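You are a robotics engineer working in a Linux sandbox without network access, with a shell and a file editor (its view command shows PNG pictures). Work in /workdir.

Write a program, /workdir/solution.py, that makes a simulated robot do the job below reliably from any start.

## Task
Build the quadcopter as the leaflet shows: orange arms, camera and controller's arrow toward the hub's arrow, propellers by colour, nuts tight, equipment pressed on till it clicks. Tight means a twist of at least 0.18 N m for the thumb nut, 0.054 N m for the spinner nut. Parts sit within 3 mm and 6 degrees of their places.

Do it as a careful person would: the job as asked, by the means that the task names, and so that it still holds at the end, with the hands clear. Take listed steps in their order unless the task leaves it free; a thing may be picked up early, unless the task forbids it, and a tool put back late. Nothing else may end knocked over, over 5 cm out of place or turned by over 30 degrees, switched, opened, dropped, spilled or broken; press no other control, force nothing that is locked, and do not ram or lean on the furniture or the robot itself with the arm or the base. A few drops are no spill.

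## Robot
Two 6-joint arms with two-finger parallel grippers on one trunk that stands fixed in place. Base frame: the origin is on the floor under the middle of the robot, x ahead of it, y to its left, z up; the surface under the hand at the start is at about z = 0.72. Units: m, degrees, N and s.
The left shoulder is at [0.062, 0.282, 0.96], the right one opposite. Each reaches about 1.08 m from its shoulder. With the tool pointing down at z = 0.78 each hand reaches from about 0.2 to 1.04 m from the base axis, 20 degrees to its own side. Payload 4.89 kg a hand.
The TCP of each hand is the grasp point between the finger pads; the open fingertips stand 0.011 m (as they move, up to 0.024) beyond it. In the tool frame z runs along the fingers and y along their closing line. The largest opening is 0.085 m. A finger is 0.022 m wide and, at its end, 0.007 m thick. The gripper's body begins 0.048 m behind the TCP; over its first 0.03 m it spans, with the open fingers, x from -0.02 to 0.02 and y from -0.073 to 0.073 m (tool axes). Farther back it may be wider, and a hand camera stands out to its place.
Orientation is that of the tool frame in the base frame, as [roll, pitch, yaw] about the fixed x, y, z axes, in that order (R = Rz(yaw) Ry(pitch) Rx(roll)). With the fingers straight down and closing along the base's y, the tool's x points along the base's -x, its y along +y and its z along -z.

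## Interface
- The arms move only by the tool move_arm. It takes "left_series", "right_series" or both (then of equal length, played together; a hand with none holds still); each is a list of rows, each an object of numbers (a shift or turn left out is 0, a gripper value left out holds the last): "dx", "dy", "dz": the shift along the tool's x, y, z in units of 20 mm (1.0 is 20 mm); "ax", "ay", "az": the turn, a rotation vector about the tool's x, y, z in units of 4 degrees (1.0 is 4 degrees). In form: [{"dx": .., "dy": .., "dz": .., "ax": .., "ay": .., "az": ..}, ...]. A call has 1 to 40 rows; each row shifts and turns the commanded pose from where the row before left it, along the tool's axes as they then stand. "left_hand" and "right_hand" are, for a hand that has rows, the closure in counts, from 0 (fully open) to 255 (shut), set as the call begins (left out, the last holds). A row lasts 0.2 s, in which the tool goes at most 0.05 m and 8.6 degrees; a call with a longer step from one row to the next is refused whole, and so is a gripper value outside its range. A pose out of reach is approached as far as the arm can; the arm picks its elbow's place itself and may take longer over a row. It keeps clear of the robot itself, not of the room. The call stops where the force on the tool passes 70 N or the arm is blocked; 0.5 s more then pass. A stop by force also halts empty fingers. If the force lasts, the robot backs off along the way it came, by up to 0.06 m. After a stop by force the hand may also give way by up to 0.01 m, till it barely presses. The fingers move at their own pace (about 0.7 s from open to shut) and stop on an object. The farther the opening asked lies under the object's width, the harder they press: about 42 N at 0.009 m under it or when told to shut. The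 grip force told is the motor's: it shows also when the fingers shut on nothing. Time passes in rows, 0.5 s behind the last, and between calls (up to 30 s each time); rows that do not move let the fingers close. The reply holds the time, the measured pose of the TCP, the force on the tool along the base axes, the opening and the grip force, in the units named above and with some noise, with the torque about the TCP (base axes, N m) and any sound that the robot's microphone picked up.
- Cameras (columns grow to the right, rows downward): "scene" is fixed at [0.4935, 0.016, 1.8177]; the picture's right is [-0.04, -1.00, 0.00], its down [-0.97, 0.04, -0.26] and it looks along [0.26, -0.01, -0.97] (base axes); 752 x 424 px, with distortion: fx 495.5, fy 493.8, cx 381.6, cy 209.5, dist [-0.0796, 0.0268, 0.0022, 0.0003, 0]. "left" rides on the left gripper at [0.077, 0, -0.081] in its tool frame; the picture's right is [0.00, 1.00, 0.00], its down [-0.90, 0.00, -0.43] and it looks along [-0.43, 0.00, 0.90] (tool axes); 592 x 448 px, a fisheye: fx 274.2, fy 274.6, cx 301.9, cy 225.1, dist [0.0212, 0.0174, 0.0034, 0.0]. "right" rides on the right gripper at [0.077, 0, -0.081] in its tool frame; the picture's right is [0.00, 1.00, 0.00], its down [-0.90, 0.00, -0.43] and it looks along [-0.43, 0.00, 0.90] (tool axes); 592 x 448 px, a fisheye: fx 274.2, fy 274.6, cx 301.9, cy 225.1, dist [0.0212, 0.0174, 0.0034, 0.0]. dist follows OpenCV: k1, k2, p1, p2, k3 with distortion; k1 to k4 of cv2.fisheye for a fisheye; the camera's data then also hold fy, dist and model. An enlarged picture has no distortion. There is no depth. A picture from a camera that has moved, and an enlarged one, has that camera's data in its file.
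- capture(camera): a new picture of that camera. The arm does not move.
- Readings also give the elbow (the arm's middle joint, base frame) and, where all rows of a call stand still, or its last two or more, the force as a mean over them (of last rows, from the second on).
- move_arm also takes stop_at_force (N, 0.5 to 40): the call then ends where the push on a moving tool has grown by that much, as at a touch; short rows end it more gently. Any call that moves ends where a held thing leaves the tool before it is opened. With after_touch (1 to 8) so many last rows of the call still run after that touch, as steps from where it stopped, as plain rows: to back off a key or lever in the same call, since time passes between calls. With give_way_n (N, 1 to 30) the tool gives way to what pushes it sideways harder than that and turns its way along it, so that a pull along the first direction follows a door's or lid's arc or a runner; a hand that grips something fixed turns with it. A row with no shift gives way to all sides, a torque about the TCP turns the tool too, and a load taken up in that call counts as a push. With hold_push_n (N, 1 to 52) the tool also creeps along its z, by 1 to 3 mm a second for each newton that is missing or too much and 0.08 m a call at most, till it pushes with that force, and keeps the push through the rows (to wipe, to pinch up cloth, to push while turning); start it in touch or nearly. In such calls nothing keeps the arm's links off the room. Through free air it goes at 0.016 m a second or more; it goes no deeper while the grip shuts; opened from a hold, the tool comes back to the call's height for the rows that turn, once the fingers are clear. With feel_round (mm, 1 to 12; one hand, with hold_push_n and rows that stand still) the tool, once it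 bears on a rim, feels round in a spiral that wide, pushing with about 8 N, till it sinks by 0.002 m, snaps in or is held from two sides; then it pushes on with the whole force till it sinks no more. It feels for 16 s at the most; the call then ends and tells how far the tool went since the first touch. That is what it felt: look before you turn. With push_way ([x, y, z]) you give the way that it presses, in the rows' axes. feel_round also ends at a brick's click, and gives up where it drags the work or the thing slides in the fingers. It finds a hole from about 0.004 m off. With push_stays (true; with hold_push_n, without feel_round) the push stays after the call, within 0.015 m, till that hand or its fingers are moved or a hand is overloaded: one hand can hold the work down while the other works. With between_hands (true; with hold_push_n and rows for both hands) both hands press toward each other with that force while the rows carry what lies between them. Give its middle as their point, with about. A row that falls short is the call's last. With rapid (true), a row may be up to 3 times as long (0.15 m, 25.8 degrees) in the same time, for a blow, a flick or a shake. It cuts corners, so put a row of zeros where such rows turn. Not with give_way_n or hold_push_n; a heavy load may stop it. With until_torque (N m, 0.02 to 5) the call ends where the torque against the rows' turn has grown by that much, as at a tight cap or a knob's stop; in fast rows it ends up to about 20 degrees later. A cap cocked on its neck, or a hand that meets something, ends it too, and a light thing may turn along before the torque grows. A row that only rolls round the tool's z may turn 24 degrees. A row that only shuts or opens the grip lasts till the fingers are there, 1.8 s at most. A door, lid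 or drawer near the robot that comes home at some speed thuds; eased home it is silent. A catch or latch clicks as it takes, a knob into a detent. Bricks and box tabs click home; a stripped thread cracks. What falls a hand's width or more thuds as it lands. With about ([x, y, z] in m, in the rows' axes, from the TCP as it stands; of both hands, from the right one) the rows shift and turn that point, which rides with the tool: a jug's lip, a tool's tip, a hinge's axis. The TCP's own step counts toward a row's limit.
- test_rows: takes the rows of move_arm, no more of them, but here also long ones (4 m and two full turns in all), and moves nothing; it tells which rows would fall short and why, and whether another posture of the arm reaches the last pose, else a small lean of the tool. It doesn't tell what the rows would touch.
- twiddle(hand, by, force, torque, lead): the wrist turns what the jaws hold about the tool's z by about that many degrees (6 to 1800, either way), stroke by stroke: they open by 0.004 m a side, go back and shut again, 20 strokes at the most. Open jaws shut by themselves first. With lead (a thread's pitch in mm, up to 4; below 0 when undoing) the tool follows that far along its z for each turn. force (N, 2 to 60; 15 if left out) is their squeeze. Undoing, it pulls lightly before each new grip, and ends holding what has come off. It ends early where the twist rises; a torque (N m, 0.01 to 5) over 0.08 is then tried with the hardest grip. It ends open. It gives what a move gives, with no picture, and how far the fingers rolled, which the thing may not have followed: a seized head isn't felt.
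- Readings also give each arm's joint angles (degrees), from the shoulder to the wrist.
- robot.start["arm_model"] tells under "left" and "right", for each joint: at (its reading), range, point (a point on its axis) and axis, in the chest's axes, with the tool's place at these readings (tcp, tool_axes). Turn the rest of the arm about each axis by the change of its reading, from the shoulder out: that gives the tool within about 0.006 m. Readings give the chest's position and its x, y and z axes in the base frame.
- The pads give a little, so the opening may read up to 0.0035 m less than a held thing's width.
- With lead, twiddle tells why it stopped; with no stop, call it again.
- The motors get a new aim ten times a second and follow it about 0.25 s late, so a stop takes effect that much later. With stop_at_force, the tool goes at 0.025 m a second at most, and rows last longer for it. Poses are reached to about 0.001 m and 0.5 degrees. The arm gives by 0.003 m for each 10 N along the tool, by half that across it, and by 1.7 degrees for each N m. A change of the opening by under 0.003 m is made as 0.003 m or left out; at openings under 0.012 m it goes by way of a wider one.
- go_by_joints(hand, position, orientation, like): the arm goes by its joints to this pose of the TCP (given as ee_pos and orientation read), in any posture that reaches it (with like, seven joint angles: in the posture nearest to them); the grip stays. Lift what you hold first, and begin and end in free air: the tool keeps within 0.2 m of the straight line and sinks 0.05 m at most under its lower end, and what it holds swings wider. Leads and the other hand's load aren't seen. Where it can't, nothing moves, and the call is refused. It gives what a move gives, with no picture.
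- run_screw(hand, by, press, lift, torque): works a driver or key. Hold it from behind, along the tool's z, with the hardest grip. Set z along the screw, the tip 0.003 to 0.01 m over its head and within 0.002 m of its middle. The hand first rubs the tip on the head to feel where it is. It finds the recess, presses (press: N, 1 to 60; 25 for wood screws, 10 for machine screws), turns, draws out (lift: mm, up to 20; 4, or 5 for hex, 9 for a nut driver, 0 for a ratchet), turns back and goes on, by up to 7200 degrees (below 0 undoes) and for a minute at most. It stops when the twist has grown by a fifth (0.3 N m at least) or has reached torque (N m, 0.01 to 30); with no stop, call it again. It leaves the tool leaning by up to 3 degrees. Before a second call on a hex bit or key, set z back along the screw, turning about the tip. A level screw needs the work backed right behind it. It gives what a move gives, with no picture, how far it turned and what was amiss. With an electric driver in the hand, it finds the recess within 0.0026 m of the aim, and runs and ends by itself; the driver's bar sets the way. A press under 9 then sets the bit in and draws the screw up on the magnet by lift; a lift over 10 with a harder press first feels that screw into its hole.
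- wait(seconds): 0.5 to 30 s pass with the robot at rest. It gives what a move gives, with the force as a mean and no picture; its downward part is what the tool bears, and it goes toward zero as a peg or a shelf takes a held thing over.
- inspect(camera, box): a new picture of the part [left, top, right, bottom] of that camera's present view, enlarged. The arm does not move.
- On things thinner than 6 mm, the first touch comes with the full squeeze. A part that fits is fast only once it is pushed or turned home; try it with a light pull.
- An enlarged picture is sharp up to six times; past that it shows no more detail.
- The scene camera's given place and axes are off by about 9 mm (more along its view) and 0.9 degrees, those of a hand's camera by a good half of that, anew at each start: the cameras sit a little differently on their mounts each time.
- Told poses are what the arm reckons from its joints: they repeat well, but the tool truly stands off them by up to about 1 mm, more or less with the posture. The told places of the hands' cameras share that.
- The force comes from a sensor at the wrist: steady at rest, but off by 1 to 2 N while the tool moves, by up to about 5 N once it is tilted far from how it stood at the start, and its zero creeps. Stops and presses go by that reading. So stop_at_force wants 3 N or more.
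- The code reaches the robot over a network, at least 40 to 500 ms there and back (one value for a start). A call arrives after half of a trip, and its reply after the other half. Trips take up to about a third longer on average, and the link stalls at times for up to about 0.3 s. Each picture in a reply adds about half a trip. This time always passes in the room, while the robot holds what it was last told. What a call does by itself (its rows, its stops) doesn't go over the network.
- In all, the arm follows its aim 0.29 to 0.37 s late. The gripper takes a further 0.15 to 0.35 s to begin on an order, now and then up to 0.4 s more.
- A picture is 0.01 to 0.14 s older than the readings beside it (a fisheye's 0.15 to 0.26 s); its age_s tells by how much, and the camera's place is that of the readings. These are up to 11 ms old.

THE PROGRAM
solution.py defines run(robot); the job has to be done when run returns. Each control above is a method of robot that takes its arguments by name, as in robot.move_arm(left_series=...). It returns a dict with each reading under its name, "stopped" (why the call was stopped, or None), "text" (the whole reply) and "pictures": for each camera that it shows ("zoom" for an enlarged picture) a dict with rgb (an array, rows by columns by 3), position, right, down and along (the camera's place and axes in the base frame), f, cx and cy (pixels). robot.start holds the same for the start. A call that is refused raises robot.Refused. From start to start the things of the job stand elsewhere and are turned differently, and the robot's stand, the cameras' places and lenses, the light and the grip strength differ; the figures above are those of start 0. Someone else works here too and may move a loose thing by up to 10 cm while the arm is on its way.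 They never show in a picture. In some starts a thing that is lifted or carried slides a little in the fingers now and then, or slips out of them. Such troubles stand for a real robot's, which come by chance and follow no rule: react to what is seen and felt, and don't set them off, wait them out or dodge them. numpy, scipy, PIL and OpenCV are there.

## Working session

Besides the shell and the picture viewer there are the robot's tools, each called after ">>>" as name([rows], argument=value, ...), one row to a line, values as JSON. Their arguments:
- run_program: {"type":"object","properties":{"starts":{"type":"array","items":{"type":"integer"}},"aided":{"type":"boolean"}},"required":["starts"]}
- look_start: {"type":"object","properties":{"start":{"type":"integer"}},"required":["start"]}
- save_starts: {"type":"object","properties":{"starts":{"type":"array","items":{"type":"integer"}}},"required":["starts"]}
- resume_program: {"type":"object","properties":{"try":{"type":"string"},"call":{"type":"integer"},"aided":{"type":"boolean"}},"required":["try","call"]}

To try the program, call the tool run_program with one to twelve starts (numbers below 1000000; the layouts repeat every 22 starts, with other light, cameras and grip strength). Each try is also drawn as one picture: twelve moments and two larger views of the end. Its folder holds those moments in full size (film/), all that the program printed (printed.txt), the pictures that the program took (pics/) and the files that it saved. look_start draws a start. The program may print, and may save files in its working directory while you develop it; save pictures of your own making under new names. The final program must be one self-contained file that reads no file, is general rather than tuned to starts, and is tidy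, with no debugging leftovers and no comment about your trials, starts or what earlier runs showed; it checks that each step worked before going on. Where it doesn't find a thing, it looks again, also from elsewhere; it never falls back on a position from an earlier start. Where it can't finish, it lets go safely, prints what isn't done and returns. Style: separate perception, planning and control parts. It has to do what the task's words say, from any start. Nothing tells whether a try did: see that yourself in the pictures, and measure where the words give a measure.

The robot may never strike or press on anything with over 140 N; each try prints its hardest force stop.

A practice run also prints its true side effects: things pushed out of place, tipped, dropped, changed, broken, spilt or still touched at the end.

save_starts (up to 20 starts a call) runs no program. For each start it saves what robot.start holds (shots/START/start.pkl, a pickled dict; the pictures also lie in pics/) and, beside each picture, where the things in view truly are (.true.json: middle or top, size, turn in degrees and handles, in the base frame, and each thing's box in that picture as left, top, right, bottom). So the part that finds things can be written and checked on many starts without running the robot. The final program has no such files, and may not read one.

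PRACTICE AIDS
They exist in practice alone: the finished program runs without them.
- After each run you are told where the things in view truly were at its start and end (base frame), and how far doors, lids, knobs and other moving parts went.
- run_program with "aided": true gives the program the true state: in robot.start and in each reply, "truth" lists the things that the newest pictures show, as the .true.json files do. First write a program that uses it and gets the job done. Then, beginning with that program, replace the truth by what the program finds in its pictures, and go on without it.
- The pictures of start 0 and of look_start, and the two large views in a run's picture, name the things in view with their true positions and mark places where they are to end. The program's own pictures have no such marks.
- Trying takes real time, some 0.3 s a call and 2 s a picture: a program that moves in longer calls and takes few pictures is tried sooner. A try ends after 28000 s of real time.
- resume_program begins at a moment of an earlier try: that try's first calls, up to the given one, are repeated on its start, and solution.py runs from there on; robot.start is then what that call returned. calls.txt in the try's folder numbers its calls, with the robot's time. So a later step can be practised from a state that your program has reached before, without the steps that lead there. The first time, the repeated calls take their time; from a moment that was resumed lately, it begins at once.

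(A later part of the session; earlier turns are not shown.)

>>> run_program(starts=[24,28,33,37,23,25], aided=true)

```text
start 24: the program ran to its end; ended at 2599 s after 1044 calls; force stops 0; side effects: none; picture: runs/024_start24/film.png
truly, at the start (base frame, m): quadcopter hub middle [0.722, -0.039, 0.743], turned 109.0 degrees; motor arm middle [0.586, 0.169, 0.748], turned 35.0 degrees; motor arm middle [0.702, 0.303, 0.755], turned -178.0 degrees; motor arm middle [0.695, 0.201, 0.748], turned 85.0 degrees; motor arm middle [0.576, 0.344, 0.748], turned -113.0 degrees; top deck middle [0.865, 0.367, 0.738], turned 169.0 degrees; small propeller middle [0.572, -0.199, 0.725], turned 69.0 degrees; small propeller middle [0.727, -0.398, 0.725], turned 25.0 degrees; small propeller middle [0.632, -0.314, 0.725], turned 4.0 degrees; small propeller middle [0.838, -0.482, 0.725], turned -15.0 degrees; thumb nut middle [0.836, 0.036, 0.726], turned -176.0 degrees; flight controller middle [0.757, -0.178, 0.727], turned 98.0 degrees; small battery middle [0.855, -0.047, 0.731], turned -146.0 degrees; nose camera middle [0.756, -0.25, 0.731], turned -70.0 degrees; snap canopy middle [1.037, -0.495, 0.734], turned -96.0 degrees; compass mast middle [0.751, 0.068, 0.734], turned -101.0 degrees
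truly, at the end (base frame, m): quadcopter hub middle [0.55, -0.016, 0.744], turned 179.0 degrees; motor arm middle [0.494, 0.038, 0.755], turned 137.0 degrees; motor arm middle [0.605, 0.039, 0.755], turned 45.0 degrees; motor arm middle [0.604, -0.072, 0.755], turned -45.0 degrees; motor arm middle [0.494, -0.072, 0.755], turned -134.0 degrees; top deck middle [0.55, -0.023, 0.757], turned -179.0 degrees; small propeller middle [0.638, 0.071, 0.776], turned -45.0 degrees; small propeller middle [0.46, 0.07, 0.776], turned 47.0 degrees; small propeller middle [0.462, -0.106, 0.776], turned -43.0 degrees; small propeller middle [0.638, -0.105, 0.776], turned 45.0 degrees; small battery middle [0.551, -0.068, 0.764], turned 1.0 degrees; nose camera middle [0.549, 0.071, 0.764], turned -179.0 degrees; snap canopy middle [0.55, 0.007, 0.767], turned 1.0 degrees; compass mast middle [0.551, -0.114, 0.779], turned -66.0 degrees; spinner nut middle [0.46, 0.07, 0.793], turned -28.0 degrees; spinner nut middle [0.66, -0.07, 0.729], turned -98.0 degrees
Step 4: the thumb nut does not go onto its seat.
Step 5: dropped.
Step 5: the battery slipped out of the fingers.
Step 5: the controller does not go onto its seat.
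Step 9: dropped.
Step 9: the spinner nut slipped out of the fingers.
Step 9: the fingers did not close on the spinner nut as they should.
Step 9: there is no way to take the spinner nut.
Step 9: there is no way to take the spinner nut.
Step 9: there is no way to take the spinner nut.
Step 9: there is no way to take the spinner nut.
Step 9: there is no way to take the spinner nut.
Step 9: there is no way to take the spinner nut.
Step 9: there is no way to take the spinner nut.
Not done: spinner nut (step 9), spinner nut (step 9), spinner nut (step 9).

start 28: the program ran to its end; ended at 4051 s after 1410 calls; force stops 0; side effects: none; picture: runs/024_start28/film.png
truly, at the start (base frame, m): quadcopter hub middle [0.738, -0.004, 0.743], turned 2.0 degrees; motor arm middle [0.606, 0.054, 0.748], turned 87.0 degrees; motor arm middle [0.438, 0.237, 0.748], turned 7.0 degrees; motor arm middle [0.721, 0.316, 0.755], turned -175.0 degrees; motor arm middle [0.585, 0.347, 0.748], turned 70.0 degrees; top deck middle [0.885, 0.353, 0.74], turned 0.0 degrees; small propeller middle [0.634, -0.144, 0.725], turned 133.0 degrees; small propeller middle [0.589, -0.318, 0.725], turned -2.0 degrees; small propeller middle [0.621, -0.257, 0.725], turned -16.0 degrees; small propeller middle [0.592, -0.423, 0.725], turned 153.0 degrees; thumb nut middle [0.863, 0.112, 0.726], turned -108.0 degrees; flight controller middle [0.84, -0.148, 0.727], turned 150.0 degrees; small battery middle [0.775, 0.131, 0.731], turned 23.0 degrees; nose camera middle [0.868, -0.281, 0.731], turned -59.0 degrees; snap canopy middle [0.907, -0.449, 0.734], turned -84.0 degrees; compass mast middle [1.032, -0.295, 0.734], turned 107.0 degrees
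truly, at the end (base frame, m): quadcopter hub middle [0.597, 0.038, 0.743], turned -1.0 degrees; motor arm middle [0.54, -0.016, 0.755], turned -138.0 degrees; motor arm middle [0.652, -0.019, 0.755], turned -46.0 degrees; motor arm middle [0.543, 0.094, 0.755], turned 134.0 degrees; motor arm middle [0.653, 0.093, 0.755], turned 45.0 degrees; top deck middle [0.597, 0.045, 0.757], turned 0.0 degrees; small propeller middle [0.505, -0.047, 0.776], turned 132.0 degrees; small propeller middle [0.684, -0.051, 0.776], turned 108.0 degrees; small propeller middle [0.686, 0.125, 0.776], turned -45.0 degrees; small propeller middle [0.511, 0.128, 0.776], turned -137.0 degrees; small battery middle [0.597, 0.09, 0.764], turned -179.0 degrees; nose camera middle [0.598, -0.049, 0.764], turned 0.0 degrees; snap canopy middle [0.598, 0.014, 0.767], turned 1.0 degrees; compass mast middle [0.597, 0.136, 0.779], turned 162.0 degrees; spinner nut middle [0.511, 0.128, 0.793], turned -3.0 degrees; spinner nut middle [0.684, -0.052, 0.793], turned -34.0 degrees
Step 2: dropped.
Step 5: dropped.
Step 5: the fingers did not close on the battery as they should.
Step 5: the battery is not where it was seen.
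Step 7: the mast slipped out of the fingers.
Step 9: dropped.
Step 9: the spinner nut slipped out of the fingers.
Step 9: the spinner nut slipped out of the fingers.
Step 9: the spinner nut is not where it was seen.
Step 9: there is no way to take the spinner nut.
Step 9: there is no way to take the spinner nut.
Step 9: the spinner nut is not where it was seen.
Step 9: the spinner nut is not where it was seen.
Step 9: the spinner nut is not where it was seen.
Step 9: there is no way to take the spinner nut.
Step 9: the spinner nut is not where it was seen.
Step 9: there is no way to take the spinner nut.
Step 9: there is no way to take the spinner nut.
Step 9: there is no way to take the spinner nut.
Step 9: there is no way to take the spinner nut.
Step 9: there is no way to take the spinner nut.
Step 9: there is no way to take the spinner nut.
Step 9: there is no way to take the spinner nut.
Not done: spinner nut (step 9).

start 33: the program ran to its end; ended at 4941 s after 1502 calls; force stops 0; side effects: none; picture: runs/024_start33/film.png
truly, at the start (base frame, m): quadcopter hub middle [0.773, 0.046, 0.743], turned 72.0 degrees; motor arm middle [0.695, 0.172, 0.748], turned 161.0 degrees; motor arm middle [0.681, 0.422, 0.748], turned -85.0 degrees; motor arm middle [0.78, 0.288, 0.755], turned 178.0 degrees; motor arm middle [0.785, 0.408, 0.755], turned 178.0 degrees; top deck middle [1.015, 0.356, 0.736], turned 79.0 degrees; small propeller middle [0.641, -0.045, 0.725], turned -120.0 degrees; small propeller middle [0.637, -0.194, 0.725], turned 162.0 degrees; small propeller middle [0.686, -0.278, 0.725], turned 28.0 degrees; small propeller middle [0.624, -0.426, 0.725], turned 37.0 degrees; thumb nut middle [0.944, 0.086, 0.726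], turned 86.0 degrees; flight controller middle [0.796, -0.075, 0.727], turned -160.0 degrees; small battery middle [0.986, -0.315, 0.731], turned 149.0 degrees; nose camera middle [0.874, -0.281, 0.731], turned -98.0 degrees; snap canopy middle [0.982, -0.426, 0.734], turned -148.0 degrees; compass mast middle [0.944, -0.097, 0.734], turned 7.0 degrees
truly, at the end (base frame, m): quadcopter hub middle [0.591, 0.0, 0.744], turned 178.0 degrees; motor arm middle [0.537, 0.057, 0.755], turned 134.0 degrees; motor arm middle [0.647, 0.055, 0.755], turned 45.0 degrees; motor arm middle [0.645, -0.056, 0.755], turned -45.0 degrees; motor arm middle [0.534, -0.053, 0.755], turned -137.0 degrees; top deck middle [0.592, -0.006, 0.757], turned 180.0 degrees; small propeller middle [0.55, 0.3, 0.725], turned 180.0 degrees; small propeller middle [0.637, -0.194, 0.725], turned 162.0 degrees; small propeller middle [0.686, -0.278, 0.725], turned 28.0 degrees; small propeller middle [0.624, -0.426, 0.725], turned 37.0 degrees; thumb nut middle [0.591, 0.0, 0.759], turned 5.0 degrees; flight controller middle [0.592, 0.045, 0.76], turned 180.0 degrees; small battery middle [0.591, -0.052, 0.764], turned 180.0 degrees; nose camera middle [0.592, 0.087, 0.764], turned -180.0 degrees; snap canopy middle [0.7, 0.23, 0.734], turned -150.0 degrees; compass mast middle [0.944, -0.097, 0.734], turned 7.0 degrees
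Step 6: dropped.
Step 6: there is no way to put the canopy on.
Step 6: there is no way to put the canopy on.
Step 6: there is no way to put the canopy on.
Step 6: there is no way to put the canopy on.
Step 6: there is no way to put the canopy on.
Step 6: there is no way to put the canopy on.
Step 6: there is no way to put the canopy on.
Step 6: there is no way to put the canopy on.
Step 6: there is no way to put the canopy on.
Not done: canopy (step 6), mast (step 7), green propeller (step 8), green propeller (step 8), white propeller (step 8), white propeller (step 8), spinner nut (step 9), spinner nut (step 9), spinner nut (step 9), spinner nut (step 9).

start 37: the program ran to its end; ended at 2126 s after 866 calls; force stops 0; side effects: none; picture: runs/024_start37/film.png
truly, at the start (base frame, m): quadcopter hub middle [0.884, -0.154, 0.743], turned 81.0 degrees; motor arm middle [0.738, -0.058, 0.748], turned 88.0 degrees; motor arm middle [0.801, 0.195, 0.755], turned 180.0 degrees; motor arm middle [0.801, 0.135, 0.755], turned 180.0 degrees; motor arm middle [0.666, 0.285, 0.748], turned -78.0 degrees; top deck middle [1.046, 0.238, 0.74], turned -138.0 degrees; small propeller middle [0.714, -0.302, 0.725], turned 21.0 degrees; small propeller middle [0.761, -0.481, 0.725], turned -20.0 degrees; small propeller middle [0.707, -0.385, 0.725], turned -3.0 degrees; small propeller middle [0.642, -0.499, 0.725], turned 64.0 degrees; thumb nut middle [0.867, -0.049, 0.726], turned 149.0 degrees; flight controller middle [0.929, -0.266, 0.727], turned -26.0 degrees; small battery middle [0.836, -0.563, 0.731], turned -7.0 degrees; nose camera middle [0.962, -0.506, 0.731], turned 6.0 degrees; snap canopy middle [1.071, -0.532, 0.734], turned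 -30.0 degrees; compass mast middle [0.626, -0.219, 0.734], turned -93.0 degrees
truly, at the end (base frame, m): quadcopter hub middle [0.561, 0.001, 0.744], turned 180.0 degrees; motor arm middle [0.505, 0.056, 0.755], turned 136.0 degrees; motor arm middle [0.616, 0.056, 0.755], turned 46.0 degrees; motor arm middle [0.616, -0.055, 0.755], turned -45.0 degrees; motor arm middle [0.504, -0.054, 0.755], turned -136.0 degrees; top deck middle [0.561, -0.006, 0.757], turned -179.0 degrees; small propeller middle [0.714, -0.302, 0.725], turned 21.0 degrees; small propeller middle [0.681, -0.115, 0.725], turned -17.0 degrees; small propeller middle [0.707, -0.385, 0.725], turned -3.0 degrees; small propeller middle [0.472, 0.088, 0.776], turned 45.0 degrees; small battery middle [0.561, -0.051, 0.764], turned -179.0 degrees; nose camera middle [0.559, 0.088, 0.764], turned -179.0 degrees; snap canopy middle [0.56, 0.024, 0.767], turned 1.0 degrees; compass mast middle [0.562, -0.097, 0.779], turned -36.0 degrees; spinner nut middle [0.812, -0.308, 0.731], turned -70.0 degrees; spinner nut middle [0.881, -0.296, 0.729], turned -6.0 degrees
Step 2: dropped.
Step 4: dropped.
Step 7: dropped.
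Step 8: dropped.
Step 8: there is no way to take the green propeller.
Step 8: there is no way to take the green propeller.
Step 8: there is no way to take the green propeller.
Step 8: there is no way to take the green propeller.
Step 8: there is no way to take the green propeller.
Step 8: there is no way to take the green propeller.
Step 8: there is no way to take the green propeller.
Step 8: there is no way to take the green propeller.
Step 8: there is no way to take the green propeller.
Not done: green propeller (step 8), white propeller (step 8), white propeller (step 8), spinner nut (step 9), spinner nut (step 9), spinner nut (step 9), spinner nut (step 9).

start 23: the program ran to its end; ended at 759 s after 325 calls; force stops 0; side effects: quad deck is still touched; picture: runs/024_start23/film.png
truly, at the start (base frame, m): quadcopter hub middle [0.879, -0.163, 0.743], turned -142.0 degrees; motor arm middle [0.859, 0.021, 0.748], turned 20.0 degrees; motor arm middle [0.75, 0.219, 0.748], turned 8.0 degrees; motor arm middle [0.636, 0.061, 0.748], turned 34.0 degrees; motor arm middle [0.762, 0.316, 0.748], turned -157.0 degrees; top deck middle [0.998, 0.317, 0.736], turned -123.0 degrees; small propeller middle [0.719, -0.288, 0.725], turned -11.0 degrees; small propeller middle [0.636, -0.376, 0.725], turned -6.0 degrees; small propeller middle [0.803, -0.366, 0.725], turned 4.0 degrees; small propeller middle [0.634, -0.505, 0.725], turned -143.0 degrees; thumb nut middle [0.95, -0.048, 0.726], turned -11.0 degrees; flight controller middle [0.964, -0.329, 0.727], turned -117.0 degrees; small battery middle [0.719, -0.205, 0.731], turned 23.0 degrees; nose camera middle [1.037, -0.321, 0.731], turned 44.0 degrees; snap canopy middle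 [1.042, -0.509, 0.734], turned -118.0 degrees; compass mast middle [0.725, -0.078, 0.734], turned -49.0 degrees
truly, at the end (base frame, m): quadcopter hub middle [0.589, 0.059, 0.743], turned 0.0 degrees; motor arm middle [0.533, 0.004, 0.755], turned -135.0 degrees; motor arm middle [0.645, 0.005, 0.755], turned -44.0 degrees; motor arm middle [0.534, 0.115, 0.755], turned 133.0 degrees; motor arm middle [0.643, 0.116, 0.755], turned 46.0 degrees; top deck middle [0.587, 0.066, 0.854], turned -179.0 degrees; small propeller middle [0.719, -0.288, 0.725], turned -11.0 degrees; small propeller middle [0.636, -0.376, 0.725], turned -6.0 degrees; small propeller middle [0.803, -0.366, 0.725], turned 4.0 degrees; small propeller middle [0.634, -0.505, 0.725], turned -143.0 degrees; thumb nut middle [0.95, -0.048, 0.726], turned -11.0 degrees; flight controller middle [0.964, -0.329, 0.727], turned -117.0 degrees; small battery middle [0.719, -0.205, 0.731], turned 23.0 degrees; nose camera middle [1.037, -0.321, 0.731], turned 44.0 degrees; snap canopy middle [1.042, -0.509, 0.734], turned -118.0 degrees; compass mast middle [0.725, -0.078, 0.734], turned -49.0 degrees
Step 2: the black arm slipped out of the fingers.
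Step 2: the black arm does not go onto its seat.
Step 2: the black arm slipped out of the fingers.
Step 3: dropped.
Step 3: the top deck sits badly in the fingers.
Step 3: matmul: Input operand 1 has a mismatch in its core dimension 0, with gufunc signature (n?,k),(k,m?)->(n?,m?) (size 4 is different from 0).
Step 3: matmul: Input operand 1 has a mismatch in its core dimension 0, with gufunc signature (n?,k),(k,m?)->(n?,m?) (size 4 is different from 0).
Step 3: matmul: Input operand 1 has a mismatch in its core dimension 0, with gufunc signature (n?,k),(k,m?)->(n?,m?) (size 4 is different from 0).
Step 3: matmul: Input operand 1 has a mismatch in its core dimension 0, with gufunc signature (n?,k),(k,m?)->(n?,m?) (size 4 is different from 0).
Step 3: matmul: Input operand 1 has a mismatch in its core dimension 0, with gufunc signature (n?,k),(k,m?)->(n?,m?) (size 4 is different from 0).
Step 3: matmul: Input operand 1 has a mismatch in its core dimension 0, with gufunc signature (n?,k),(k,m?)->(n?,m?) (size 4 is different from 0).
Step 3: matmul: Input operand 1 has a mismatch in its core dimension 0, with gufunc signature (n?,k),(k,m?)->(n?,m?) (size 4 is different from 0).
Step 3: matmul: Input operand 1 has a mismatch in its core dimension 0, with gufunc signature (n?,k),(k,m?)->(n?,m?) (size 4 is different from 0).
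Finishing: matmul: Input operand 1 has a mismatch in its core dimension 0, with gufunc signature (n?,k),(k,m?)->(n?,m?) (size 4 is different from 0).
Finishing: matmul: Input operand 1 has a mismatch in its core dimension 0, with gufunc signature (n?,k),(k,m?)->(n?,m?) (size 4 is different from 0).
Finishing: matmul: Input operand 1 has a mismatch in its core dimension 0, with gufunc signature (n?,k),(k,m?)->(n?,m?) (size 4 is different from 0).
Finishing: matmul: Input operand 1 has a mismatch in its core dimension 0, with gufunc signature (n?,k),(k,m?)->(n?,m?) (size 4 is different from 0).
Not done: top deck (step 3), thumb nut (step 4), camera (step 5), battery (step 5), controller (step 5), canopy (step 6), mast (step 7), green propeller (step 8), green propeller (step 8), white propeller (step 8), white propeller (step 8), spinner nut (step 9), spinner nut (step 9), spinner nut (step 9), spinner nut (step 9).

start 25: the program ran to its end; ended at 5325 s after 1536 calls; force stops 0; side effects: none; picture: runs/024_start25/film.png
truly, at the start (base frame, m): quadcopter hub middle [0.785, -0.181, 0.743], turned 85.0 degrees; motor arm middle [0.663, -0.134, 0.748], turned 104.0 degrees; motor arm middle [0.655, 0.149, 0.755], turned -157.0 degrees; motor arm middle [0.679, 0.094, 0.755], turned -157.0 degrees; motor arm middle [0.632, 0.204, 0.755], turned -157.0 degrees; top deck middle [0.876, 0.24, 0.736], turned 9.0 degrees; small propeller middle [0.673, -0.335, 0.725], turned 32.0 degrees; small propeller middle [0.698, -0.458, 0.725], turned 4.0 degrees; small propeller middle [0.691, -0.42, 0.725], turned 0.0 degrees; small propeller middle [0.643, -0.552, 0.725], turned 19.0 degrees; thumb nut middle [0.826, 0.021, 0.726], turned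 6.0 degrees; flight controller middle [0.878, -0.365, 0.727], turned 72.0 degrees; small battery middle [0.865, -0.302, 0.731], turned -111.0 degrees; nose camera middle [0.953, -0.471, 0.731], turned 173.0 degrees; snap canopy middle [0.884, -0.587, 0.734], turned -61.0 degrees; compass mast middle [0.814, -0.463, 0.734], turned 49.0 degrees
truly, at the end (base frame, m): 
Step 2: dropped.
Step 4: dropped.
Step 6: dropped.
Step 6: there is no way to put the canopy on.
Step 6: there is no way to put the canopy on.
Step 6: there is no way to put the canopy on.
Step 6: there is no way to put the canopy on.
Step 6: there is no way to put the canopy on.
Step 6: there is no way to put the canopy on.
Step 6: there is no way to put the canopy on.
Step 6: there is no way to put the canopy on.
Step 6: there is no way to put the canopy on.
Not done: canopy (step 6), mast (step 7), green propeller (step 8), green propeller (step 8), white propeller (step 8), white propeller (step 8), spinner nut (step 9), spinner nut (step 9), spinner nut (step 9), spinner nut (step 9).
```

```bash
cd /workdir; awk '/STEP 5 top/{p=1} p' runs/024_start23/log.txt | grep -v "follow build" | cut -c1-190 | head -44; echo; awk '/DROP green/{p=1} p' runs/024_start37/log.txt | grep -v "follow build" | cut -c1-190 | head -20;  echo; awk '/DROP spinner/{p=1} p' runs/024_start24/log.txt | grep -v "follow build" | cut -c1-190 | head -50
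```

```text
 270  624 STEP 5 top deck cpu 110
 275  639    identify top deck #69 q0.63 at [991.2 320.1 728.6] moved [3.1 1.2 -2.3] tr [-0.2 0.3 0.5] y-0 t9/9 cpu6
 275  639   TAKE top deck left [64.0 0.0 -1.0] lean 9/0 skew 0 open 64 to [588.6 59.3 749.3] t0
 277  652    reach_for topdeck #70 q0.64 [0.2 -0.1 0.0] [-0.0 -0.0 -0.0] tr [-0.0 0.2 0.5] y-0 t9/9
 280  659    shut 48.0 F [-1.1 1.4 1.3]
 281  659    sight_grip topdeck #71 q0.59 [0.5 0.1 0.4] [-0.4 -0.2 0.2] tr [0.3 0.2 0.6] y-0 t10/9
 283  667 DROP top deck r 119 z 113
 284  669 SETBACK dropped True
 284  669 STEP 5 top deck cpu 117
 310  707    stock True missing [] cpu10
 314  726    identify top deck #75 q0.30 at [661.4 241.1 729.2] moved [0.1 -0.1 0.1] tr [0.8 -0.0 13.5] y180 t2/178 cpu5
 314  726   TAKE top deck left [64.0 0.0 -1.0] lean 2/0 skew 0 open 64 to [588.6 59.1 749.2] t0
 316  739    reach_for topdeck #76 q0.22 [-0.2 0.2 0.0] [-0.0 0.0 -0.0] tr [0.5 0.2 13.5] y180 t2/178
 319  745    shut 48.0 F [-0.3 0.8 1.8]
 320  745    sight_grip topdeck #77 q0.24 [0.4 0.5 -0.6] [-0.6 0.3 -0.6] tr [0.9 0.0 13.1] y179 t3/178
 323  754    held #78 q0.24 [0.1 0.1 0.2] [0.4 0.0 -0.1] tr [0.5 0.3 12.3] y180 t1/179 
 323  754    sight_anchors build #79 q0.53 [1.3 1.3 0.2] [-0.0 -0.0 -0.4] 
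 323  754 SETBACK the top deck sits badly in the fingers False
 323  754 STEP 5 top deck cpu 136
 325  759 STEP 5 top deck cpu 136
 325  759 STEP 5 top deck cpu 136
 325  759 STEP 5 top deck cpu 136
 325  759 STEP 5 top deck cpu 136
 325  759 STEP 5 top deck cpu 136
 325  759 STEP 5 top deck cpu 136
 325  759 STEP 5 top deck cpu 137
 325  759 END cpu 137 mem 531 MB

 600 1596 DROP green propeller r 125 z 107
 601 1598 SETBACK dropped True
 601 1598 STEP 13 green propeller cpu 186
 627 1638    stock True missing [] cpu7
 631 1654    identify green propeller #162 q0.55 at [680.7 -114.9 720.0] moved [0.1 1.0 0.1] tr [-0.3 0.1 0.5] y0 t0/0 cpu1
 631 1654   SLIDE green propeller False [0.0 0.0 0.0] cpu1
 631 1654 SETBACK there is no way to take the green propeller True
 631 1654 STEP 13 green propeller cpu 196
 656 1695    stock True missing [] cpu7
 660 1710    identify green propeller #166 q0.66 at [680.7 -114.9 720.0] moved [-0.4 0.7 0.1] tr [-0.3 0.1 0.5] y-0 t0/0 cpu1
 660 1710   SLIDE green propeller False [0.0 0.0 0.0] cpu1
 660 1710 SETBACK there is no way to take the green propeller True
 660 1710 STEP 13 green propeller cpu 205
 685 1752    stock True missing [] cpu7
 689 1768    identify green propeller #170 q0.72 at [680.7 -114.9 720.0] moved [0.0 0.5 0.1] tr [-0.3 0.1 0.5] y-0 t0/0 cpu1
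 689 1768   SLIDE green propeller False [0.0 0.0 0.0] cpu1
 689 1768 SETBACK there is no way to take the green propeller True
 689 1768 STEP 13 green propeller cpu 216
 714 1810    stock True missing [] cpu7
 718 1826    identify green propeller #174 q0.67 at [680.6 -115.0 720.0] moved [-0.5 0.7 0.1] tr [-0.4 -0.0 0.5] y-0 t0/0 cpu1

 789 2105 DROP spinner nut r 91 z 117
 790 2107     move_arm ['heard: thud']
 790 2107 SETBACK dropped True
 790 2107 STEP 17 spinner nut cpu 236
 816 2144    stock True missing [] cpu6
 820 2160    identify spinner nut #231 q0.46 at [644.9 -45.1 729.0] moved [1.3 1.8 0.0] tr - cpu3
 820 2160   TAKE spinner nut left [0.0 -0.0 -0.5] lean 15/15 skew 0 open 34 to [674.6 -190.6 729.0] t90
 822 2169    reach_for spinnernut #232 q0.36 [-0.2 0.2 -0.0] [-0.0 -0.0 1.5] tr -
 825 2176    shut 14.9 F [-1.4 0.6 2.9]
 826 2176    sight_grip spinnernut #233 q0.45 [-1.4 0.8 -0.1] [0.0 0.2 1.0] tr -
 827 2177    STOPPED move_arm stopped in row 3 (left hand): the held thing left the tool; the commanded pose is now the measured one
 827 2177 SETBACK the spinner nut slipped out of the fingers True
 827 2177 STEP 17 spinner nut cpu 249
 852 2213    stock True missing [] cpu7
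 856 2228    identify spinner nut #237 q0.32 at [639.8 -61.1 729.0] moved [0.7 0.8 0.0] tr - cpu3
 856 2228   TAKE spinner nut right [-3.7 1.0 10.2] lean 33/33 skew -28 open 31 to [674.6 -190.6 729.1] t90
 858 2243    reach_for spinnernut #238 q0.52 [-1.5 0.3 -0.0] [-0.0 -0.0 -1.0] tr -
 861 2250    shut 0.0 F [-0.1 1.1 0.8]
 863 2254 SETBACK the fingers did not close on the spinner nut as they should False
 863 2254 STEP 17 spinner nut cpu 263
 867 2262    identify spinner nut #239 q0.15 at [651.7 -70.8 720.0] moved [2.7 -7.8 1.9] tr - cpu3
 867 2262    locate spinner nut #240 q0.36 at [648.0 -69.5 730.3] tr - cpu2
 867 2262    identify spinner nut #241 q0.16 at [648.5 -69.7 729.0] moved [0.6 0.5 -0.8] tr - cpu2
 867 2262   SLIDE spinner nut False [0.0 0.0 0.0] cpu1
 867 2262 SETBACK there is no way to take the spinner nut True
 867 2262 STEP 17 spinner nut cpu 272
 892 2304    stock True missing [] cpu7
 896 2320    identify spinner nut #245 q0.51 at [648.9 -68.9 729.0] moved [1.9 1.1 -1.9] tr - cpu3
 896 2320   SLIDE spinner nut False [0.0 0.0 0.0] cpu1
 896 2320 SETBACK there is no way to take the spinner nut True
 896 2320 STEP 17 spinner nut cpu 284
 921 2359    stock True missing [] cpu6
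 925 2374    identify spinner nut #249 q0.50 at [648.8 -68.9 729.0] moved [2.9 0.9 0.0] tr - cpu3
 925 2374   SLIDE spinner nut False [0.0 0.0 0.0] cpu1
 925 2374 SETBACK there is no way to take the spinner nut True
 925 2374 STEP 17 spinner nut cpu 295
 950 2413    stock True missing [] cpu6
 954 2428    identify spinner nut #253 q0.50 at [648.8 -68.9 729.0] moved [0.9 1.0 -0.0] tr - cpu2
 954 2428   SLIDE spinner nut False [0.0 0.0 0.0] cpu1
 954 2428 SETBACK there is no way to take the spinner nut True
 954 2428 STEP 17 spinner nut cpu 306
 979 2465    stock True missing [] cpu6
 983 2480    identify spinner nut #257 q0.28 at [648.9 -70.2 729.0] moved [0.0 -0.5 0.0] tr - cpu2
 983 2480    locate spinner nut #258 q0.41 at [649.7 -71.0 727.7] tr - cpu2
 983 2480    identify spinner nut #259 q0.32 at [648.9 -70.3 729.0] moved [-0.6 1.0 0.4] tr - cpu2
 983 2480   SLIDE spinner nut False [0.0 0.0 0.0] cpu1
 983 2480 SETBACK there is no way to take the spinner nut True
 983 2480 STEP 17 spinner nut cpu 320
1008 2522    stock True missing [] cpu6
1012 2536    identify spinner nut #263 q0.40 at [649.0 -70.2 729.0] moved [2.3 -0.7 -0.0] tr - cpu2
```

```bash
cd /workdir; awk '/DROP spinner/{p=1} p' runs/024_start28/log.txt | grep -v "follow build\|sight_\|held\|lower\|shut\|twiddle\|sits" | cut -c1-170 | head -90
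```

```text
 801 2473 DROP spinner nut r 125 z 105
 802 2475 SETBACK dropped True
 802 2475 STEP 18 spinner nut cpu 249
 828 2518    locate spinner nut #221 q0.37 at [507.7 -44.2 786.0] tr - cpu5
 828 2518    stock True missing [] cpu11
 834 2543    identify spinner nut #223 q0.03 at [495.4 -56.7 720.0] moved [-12.3 -12.5 -66.0] tr - cpu2
 834 2543    locate spinner nut #224 q0.31 at [508.8 -43.9 787.1] tr - cpu4
 834 2543    identify spinner nut #225 q0.00 at [507.5 -52.7 732.4] moved [-7.0 -0.2 -69.1] tr - cpu2
 834 2543   TAKE spinner nut left [0.0 0.0 1.5] lean 0/0 skew 0 open 34 to [720.0 -150.0 720.0] t0
 836 2560    reach_for spinnernut #226 q0.49 [0.1 -0.1 -0.0] [-0.0 -0.0 -2.7] tr -
 853 2603    identify spinner nut #229 q0.40 at [719.2 -150.3 720.0] moved [-0.8 -0.3 0.0] tr - cpu2
 853 2603   TAKE spinner nut right [0.0 0.0 2.0] lean 0/0 skew 0 open 34 to [507.4 -44.3 782.1] t0
 855 2612    reach_for spinnernut #230 q0.56 [-0.1 0.1 -0.0] [-0.0 -0.0 -3.0] tr -
 860 2622 SETBACK the spinner nut slipped out of the fingers True
 860 2622 STEP 18 spinner nut cpu 276
 885 2665    stock True missing [] cpu5
 889 2679    identify spinner nut #235 q0.43 at [704.2 -155.7 729.0] moved [0.9 0.5 0.0] tr - cpu2
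 889 2679   TAKE spinner nut right [2.1 0.0 11.2] lean 30/60 skew 0 open 34 to [650.0 -180.0 720.0] t0
 891 2696    reach_for spinnernut #236 q0.42 [0.1 -0.1 -0.0] [-0.0 -0.0 0.0] tr -
 907 2734    identify spinner nut #239 q0.44 at [649.7 -180.1 720.0] moved [-0.3 -0.1 0.0] tr - cpu2
 907 2734   TAKE spinner nut left [0.0 0.0 2.0] lean 0/0 skew 0 open 34 to [505.2 -47.4 782.1] t0
 910 2747    reach_for spinnernut #240 q0.50 [0.8 -0.3 -0.0] [-0.0 -0.0 3.0] tr -
 916 2761 SETBACK the spinner nut slipped out of the fingers True
 916 2761 STEP 18 spinner nut cpu 294
 941 2803    locate spinner nut #244 q0.19 at [510.5 -47.8 787.6] tr - cpu4
 941 2803    stock True missing [] cpu11
 947 2827    identify spinner nut #246 q0.00 at [514.4 -55.4 732.4] moved [-2.9 0.1 -69.6] tr - cpu2
 947 2827    locate spinner nut #247 q0.09 at [514.6 -44.5 787.4] tr - cpu2
 947 2827 SETBACK the spinner nut is not where it was seen True
 947 2827 STEP 18 spinner nut cpu 310
 970 2869    locate spinner nut #250 q0.05 at [565.9 -14.9 732.0] tr - cpu5
 970 2869    stock True missing [] cpu10
 974 2889    identify spinner nut #252 q0.27 at [634.6 -14.8 729.0] moved [-0.7 0.3 0.0] tr - cpu2
 974 2889    locate spinner nut #253 q0.33 at [634.5 -15.0 728.7] tr - cpu2
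 974 2889    identify spinner nut #254 q0.28 at [634.3 -15.0 729.0] moved [-0.1 0.0 0.2] tr - cpu2
 974 2889   SLIDE spinner nut False [0.0 0.0 0.0] cpu1
 974 2889 SETBACK there is no way to take the spinner nut True
 974 2889 STEP 18 spinner nut cpu 329
 999 2940    locate spinner nut #257 q0.06 at [568.5 110.0 736.0] tr - cpu4
 999 2940    stock True missing [] cpu10
1003 2958    identify spinner nut #259 q0.36 at [634.1 -15.0 729.0] moved [2.4 -1.2 0.0] tr - cpu2
1003 2958   SLIDE spinner nut False [0.0 0.0 0.0] cpu1
1003 2958 SETBACK there is no way to take the spinner nut True
1003 2958 STEP 18 spinner nut cpu 344
1028 3002    locate spinner nut #262 q0.24 at [629.4 -19.4 729.5] tr - cpu4
1028 3002    stock True missing [] cpu11
1034 3026    identify spinner nut #264 q0.14 at [640.0 -23.9 720.0] moved [1.6 1.5 1.1] tr - cpu3
1034 3026    locate spinner nut #265 q0.19 at [647.9 -25.5 727.7] tr - cpu4
1034 3026 SETBACK the spinner nut is not where it was seen True
1034 3026 STEP 18 spinner nut cpu 362
1059 3073    locate spinner nut #268 q0.05 at [570.0 97.0 732.2] tr - cpu5
1059 3073    stock True missing [] cpu11
1063 3093    identify spinner nut #270 q0.07 at [676.3 -13.6 720.0] moved [-4.6 -11.4 1.9] tr - cpu3
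1063 3093    locate spinner nut #271 q0.03 at [681.9 -16.2 729.0] tr - cpu1
1063 3093 SETBACK the spinner nut is not where it was seen True
1063 3093 STEP 18 spinner nut cpu 378
1088 3140    locate spinner nut #274 q0.05 at [570.2 102.6 734.2] tr - cpu5
1088 3140    stock True missing [] cpu11
1092 3159    identify spinner nut #276 q0.51 at [758.7 -401.0 729.0] moved [-0.9 0.1 0.0] tr - cpu2
1092 3159   TAKE spinner nut right [2.1 0.0 11.2] lean 30/60 skew 0 open 34 to [650.0 -180.0 720.0] t0
1094 3172    reach_for spinnernut #277 q0.46 [-0.2 -0.3 -0.0] [0.0 0.0 -0.2] tr -
1110 3208    identify spinner nut #280 q0.45 at [650.0 -179.6 720.0] moved [-0.0 0.4 0.0] tr - cpu3
1110 3208   TAKE spinner nut left [0.0 0.0 2.0] lean 0/0 skew 0 open 34 to [504.9 -47.3 782.7] t0
1113 3222    reach_for spinnernut #281 q0.51 [0.9 -0.4 -0.0] [-0.0 -0.0 3.1] tr -
1135 3422 DONE 18 h-1 a-3 a-1 a-1 a0 d0
1135 3422 STEP 19 spinner nut cpu 401
1139 3433    identify spinner nut #289 q0.06 at [998.9 447.8 720.0] moved [-13.1 -12.2 0.0] tr - cpu2
1139 3433    locate spinner nut #290 q0.07 at [1015.9 462.6 720.1] tr - cpu1
1139 3433 SETBACK the spinner nut is not where it was seen True
1139 3433 STEP 19 spinner nut cpu 405
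1165 3484    locate spinner nut #293 q0.22 at [649.8 -26.7 730.1] tr - cpu4
1165 3484    stock True missing [] cpu9
1171 3506    identify spinner nut #295 q0.32 at [634.3 -15.0 729.0] moved [0.7 -0.9 -0.4] tr - cpu3
1171 3506    locate spinner nut #296 q0.18 at [630.8 -15.3 732.1] tr - cpu3
1171 3506   SLIDE spinner nut False [0.0 0.0 0.0] cpu1
1171 3506 SETBACK there is no way to take the spinner nut True
1171 3506 STEP 19 spinner nut cpu 423
1196 3554    locate spinner nut #299 q0.16 at [681.5 125.6 786.0] tr - cpu4
1196 3554    stock True missing [] cpu9
1202 3576    identify spinner nut #301 q0.02 at [687.7 129.7 729.0] moved [13.7 -3.7 -67.8] tr - cpu2
1202 3576    locate spinner nut #302 q0.13 at [682.0 129.5 785.5] tr - cpu2
1202 3576 SETBACK the spinner nut is not where it was seen True
1202 3576 STEP 19 spinner nut cpu 437
1227 3624    locate spinner nut #305 q0.06 at [571.1 104.5 737.2] tr - cpu4
1227 3624    stock True missing [] cpu9
1231 3642    identify spinner nut #307 q0.35 at [634.2 -15.2 729.0] moved [2.7 -2.6 -0.0] tr - cpu2
1231 3642   SLIDE spinner nut False [0.0 0.0 0.0] cpu1
1231 3642 SETBACK there is no way to take the spinner nut True
1231 3642 STEP 19 spinner nut cpu 450
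1256 3686    locate spinner nut #310 q0.24 at [629.9 -17.9 730.1] tr - cpu4
```

```bash
cd /workdir; wc -l src/*.py
```

```text
   240 src/a_geometry.py
   108 src/b_parts.py
   159 src/bb_kinds.py
   300 src/c_view.py
   369 src/d_find.py
    79 src/da_stray.py
   193 src/dd_bench.py
    74 src/e_linkage.py
   455 src/f_plan.py
   155 src/g_hand.py
   547 src/h_build.py
  2679 total
```

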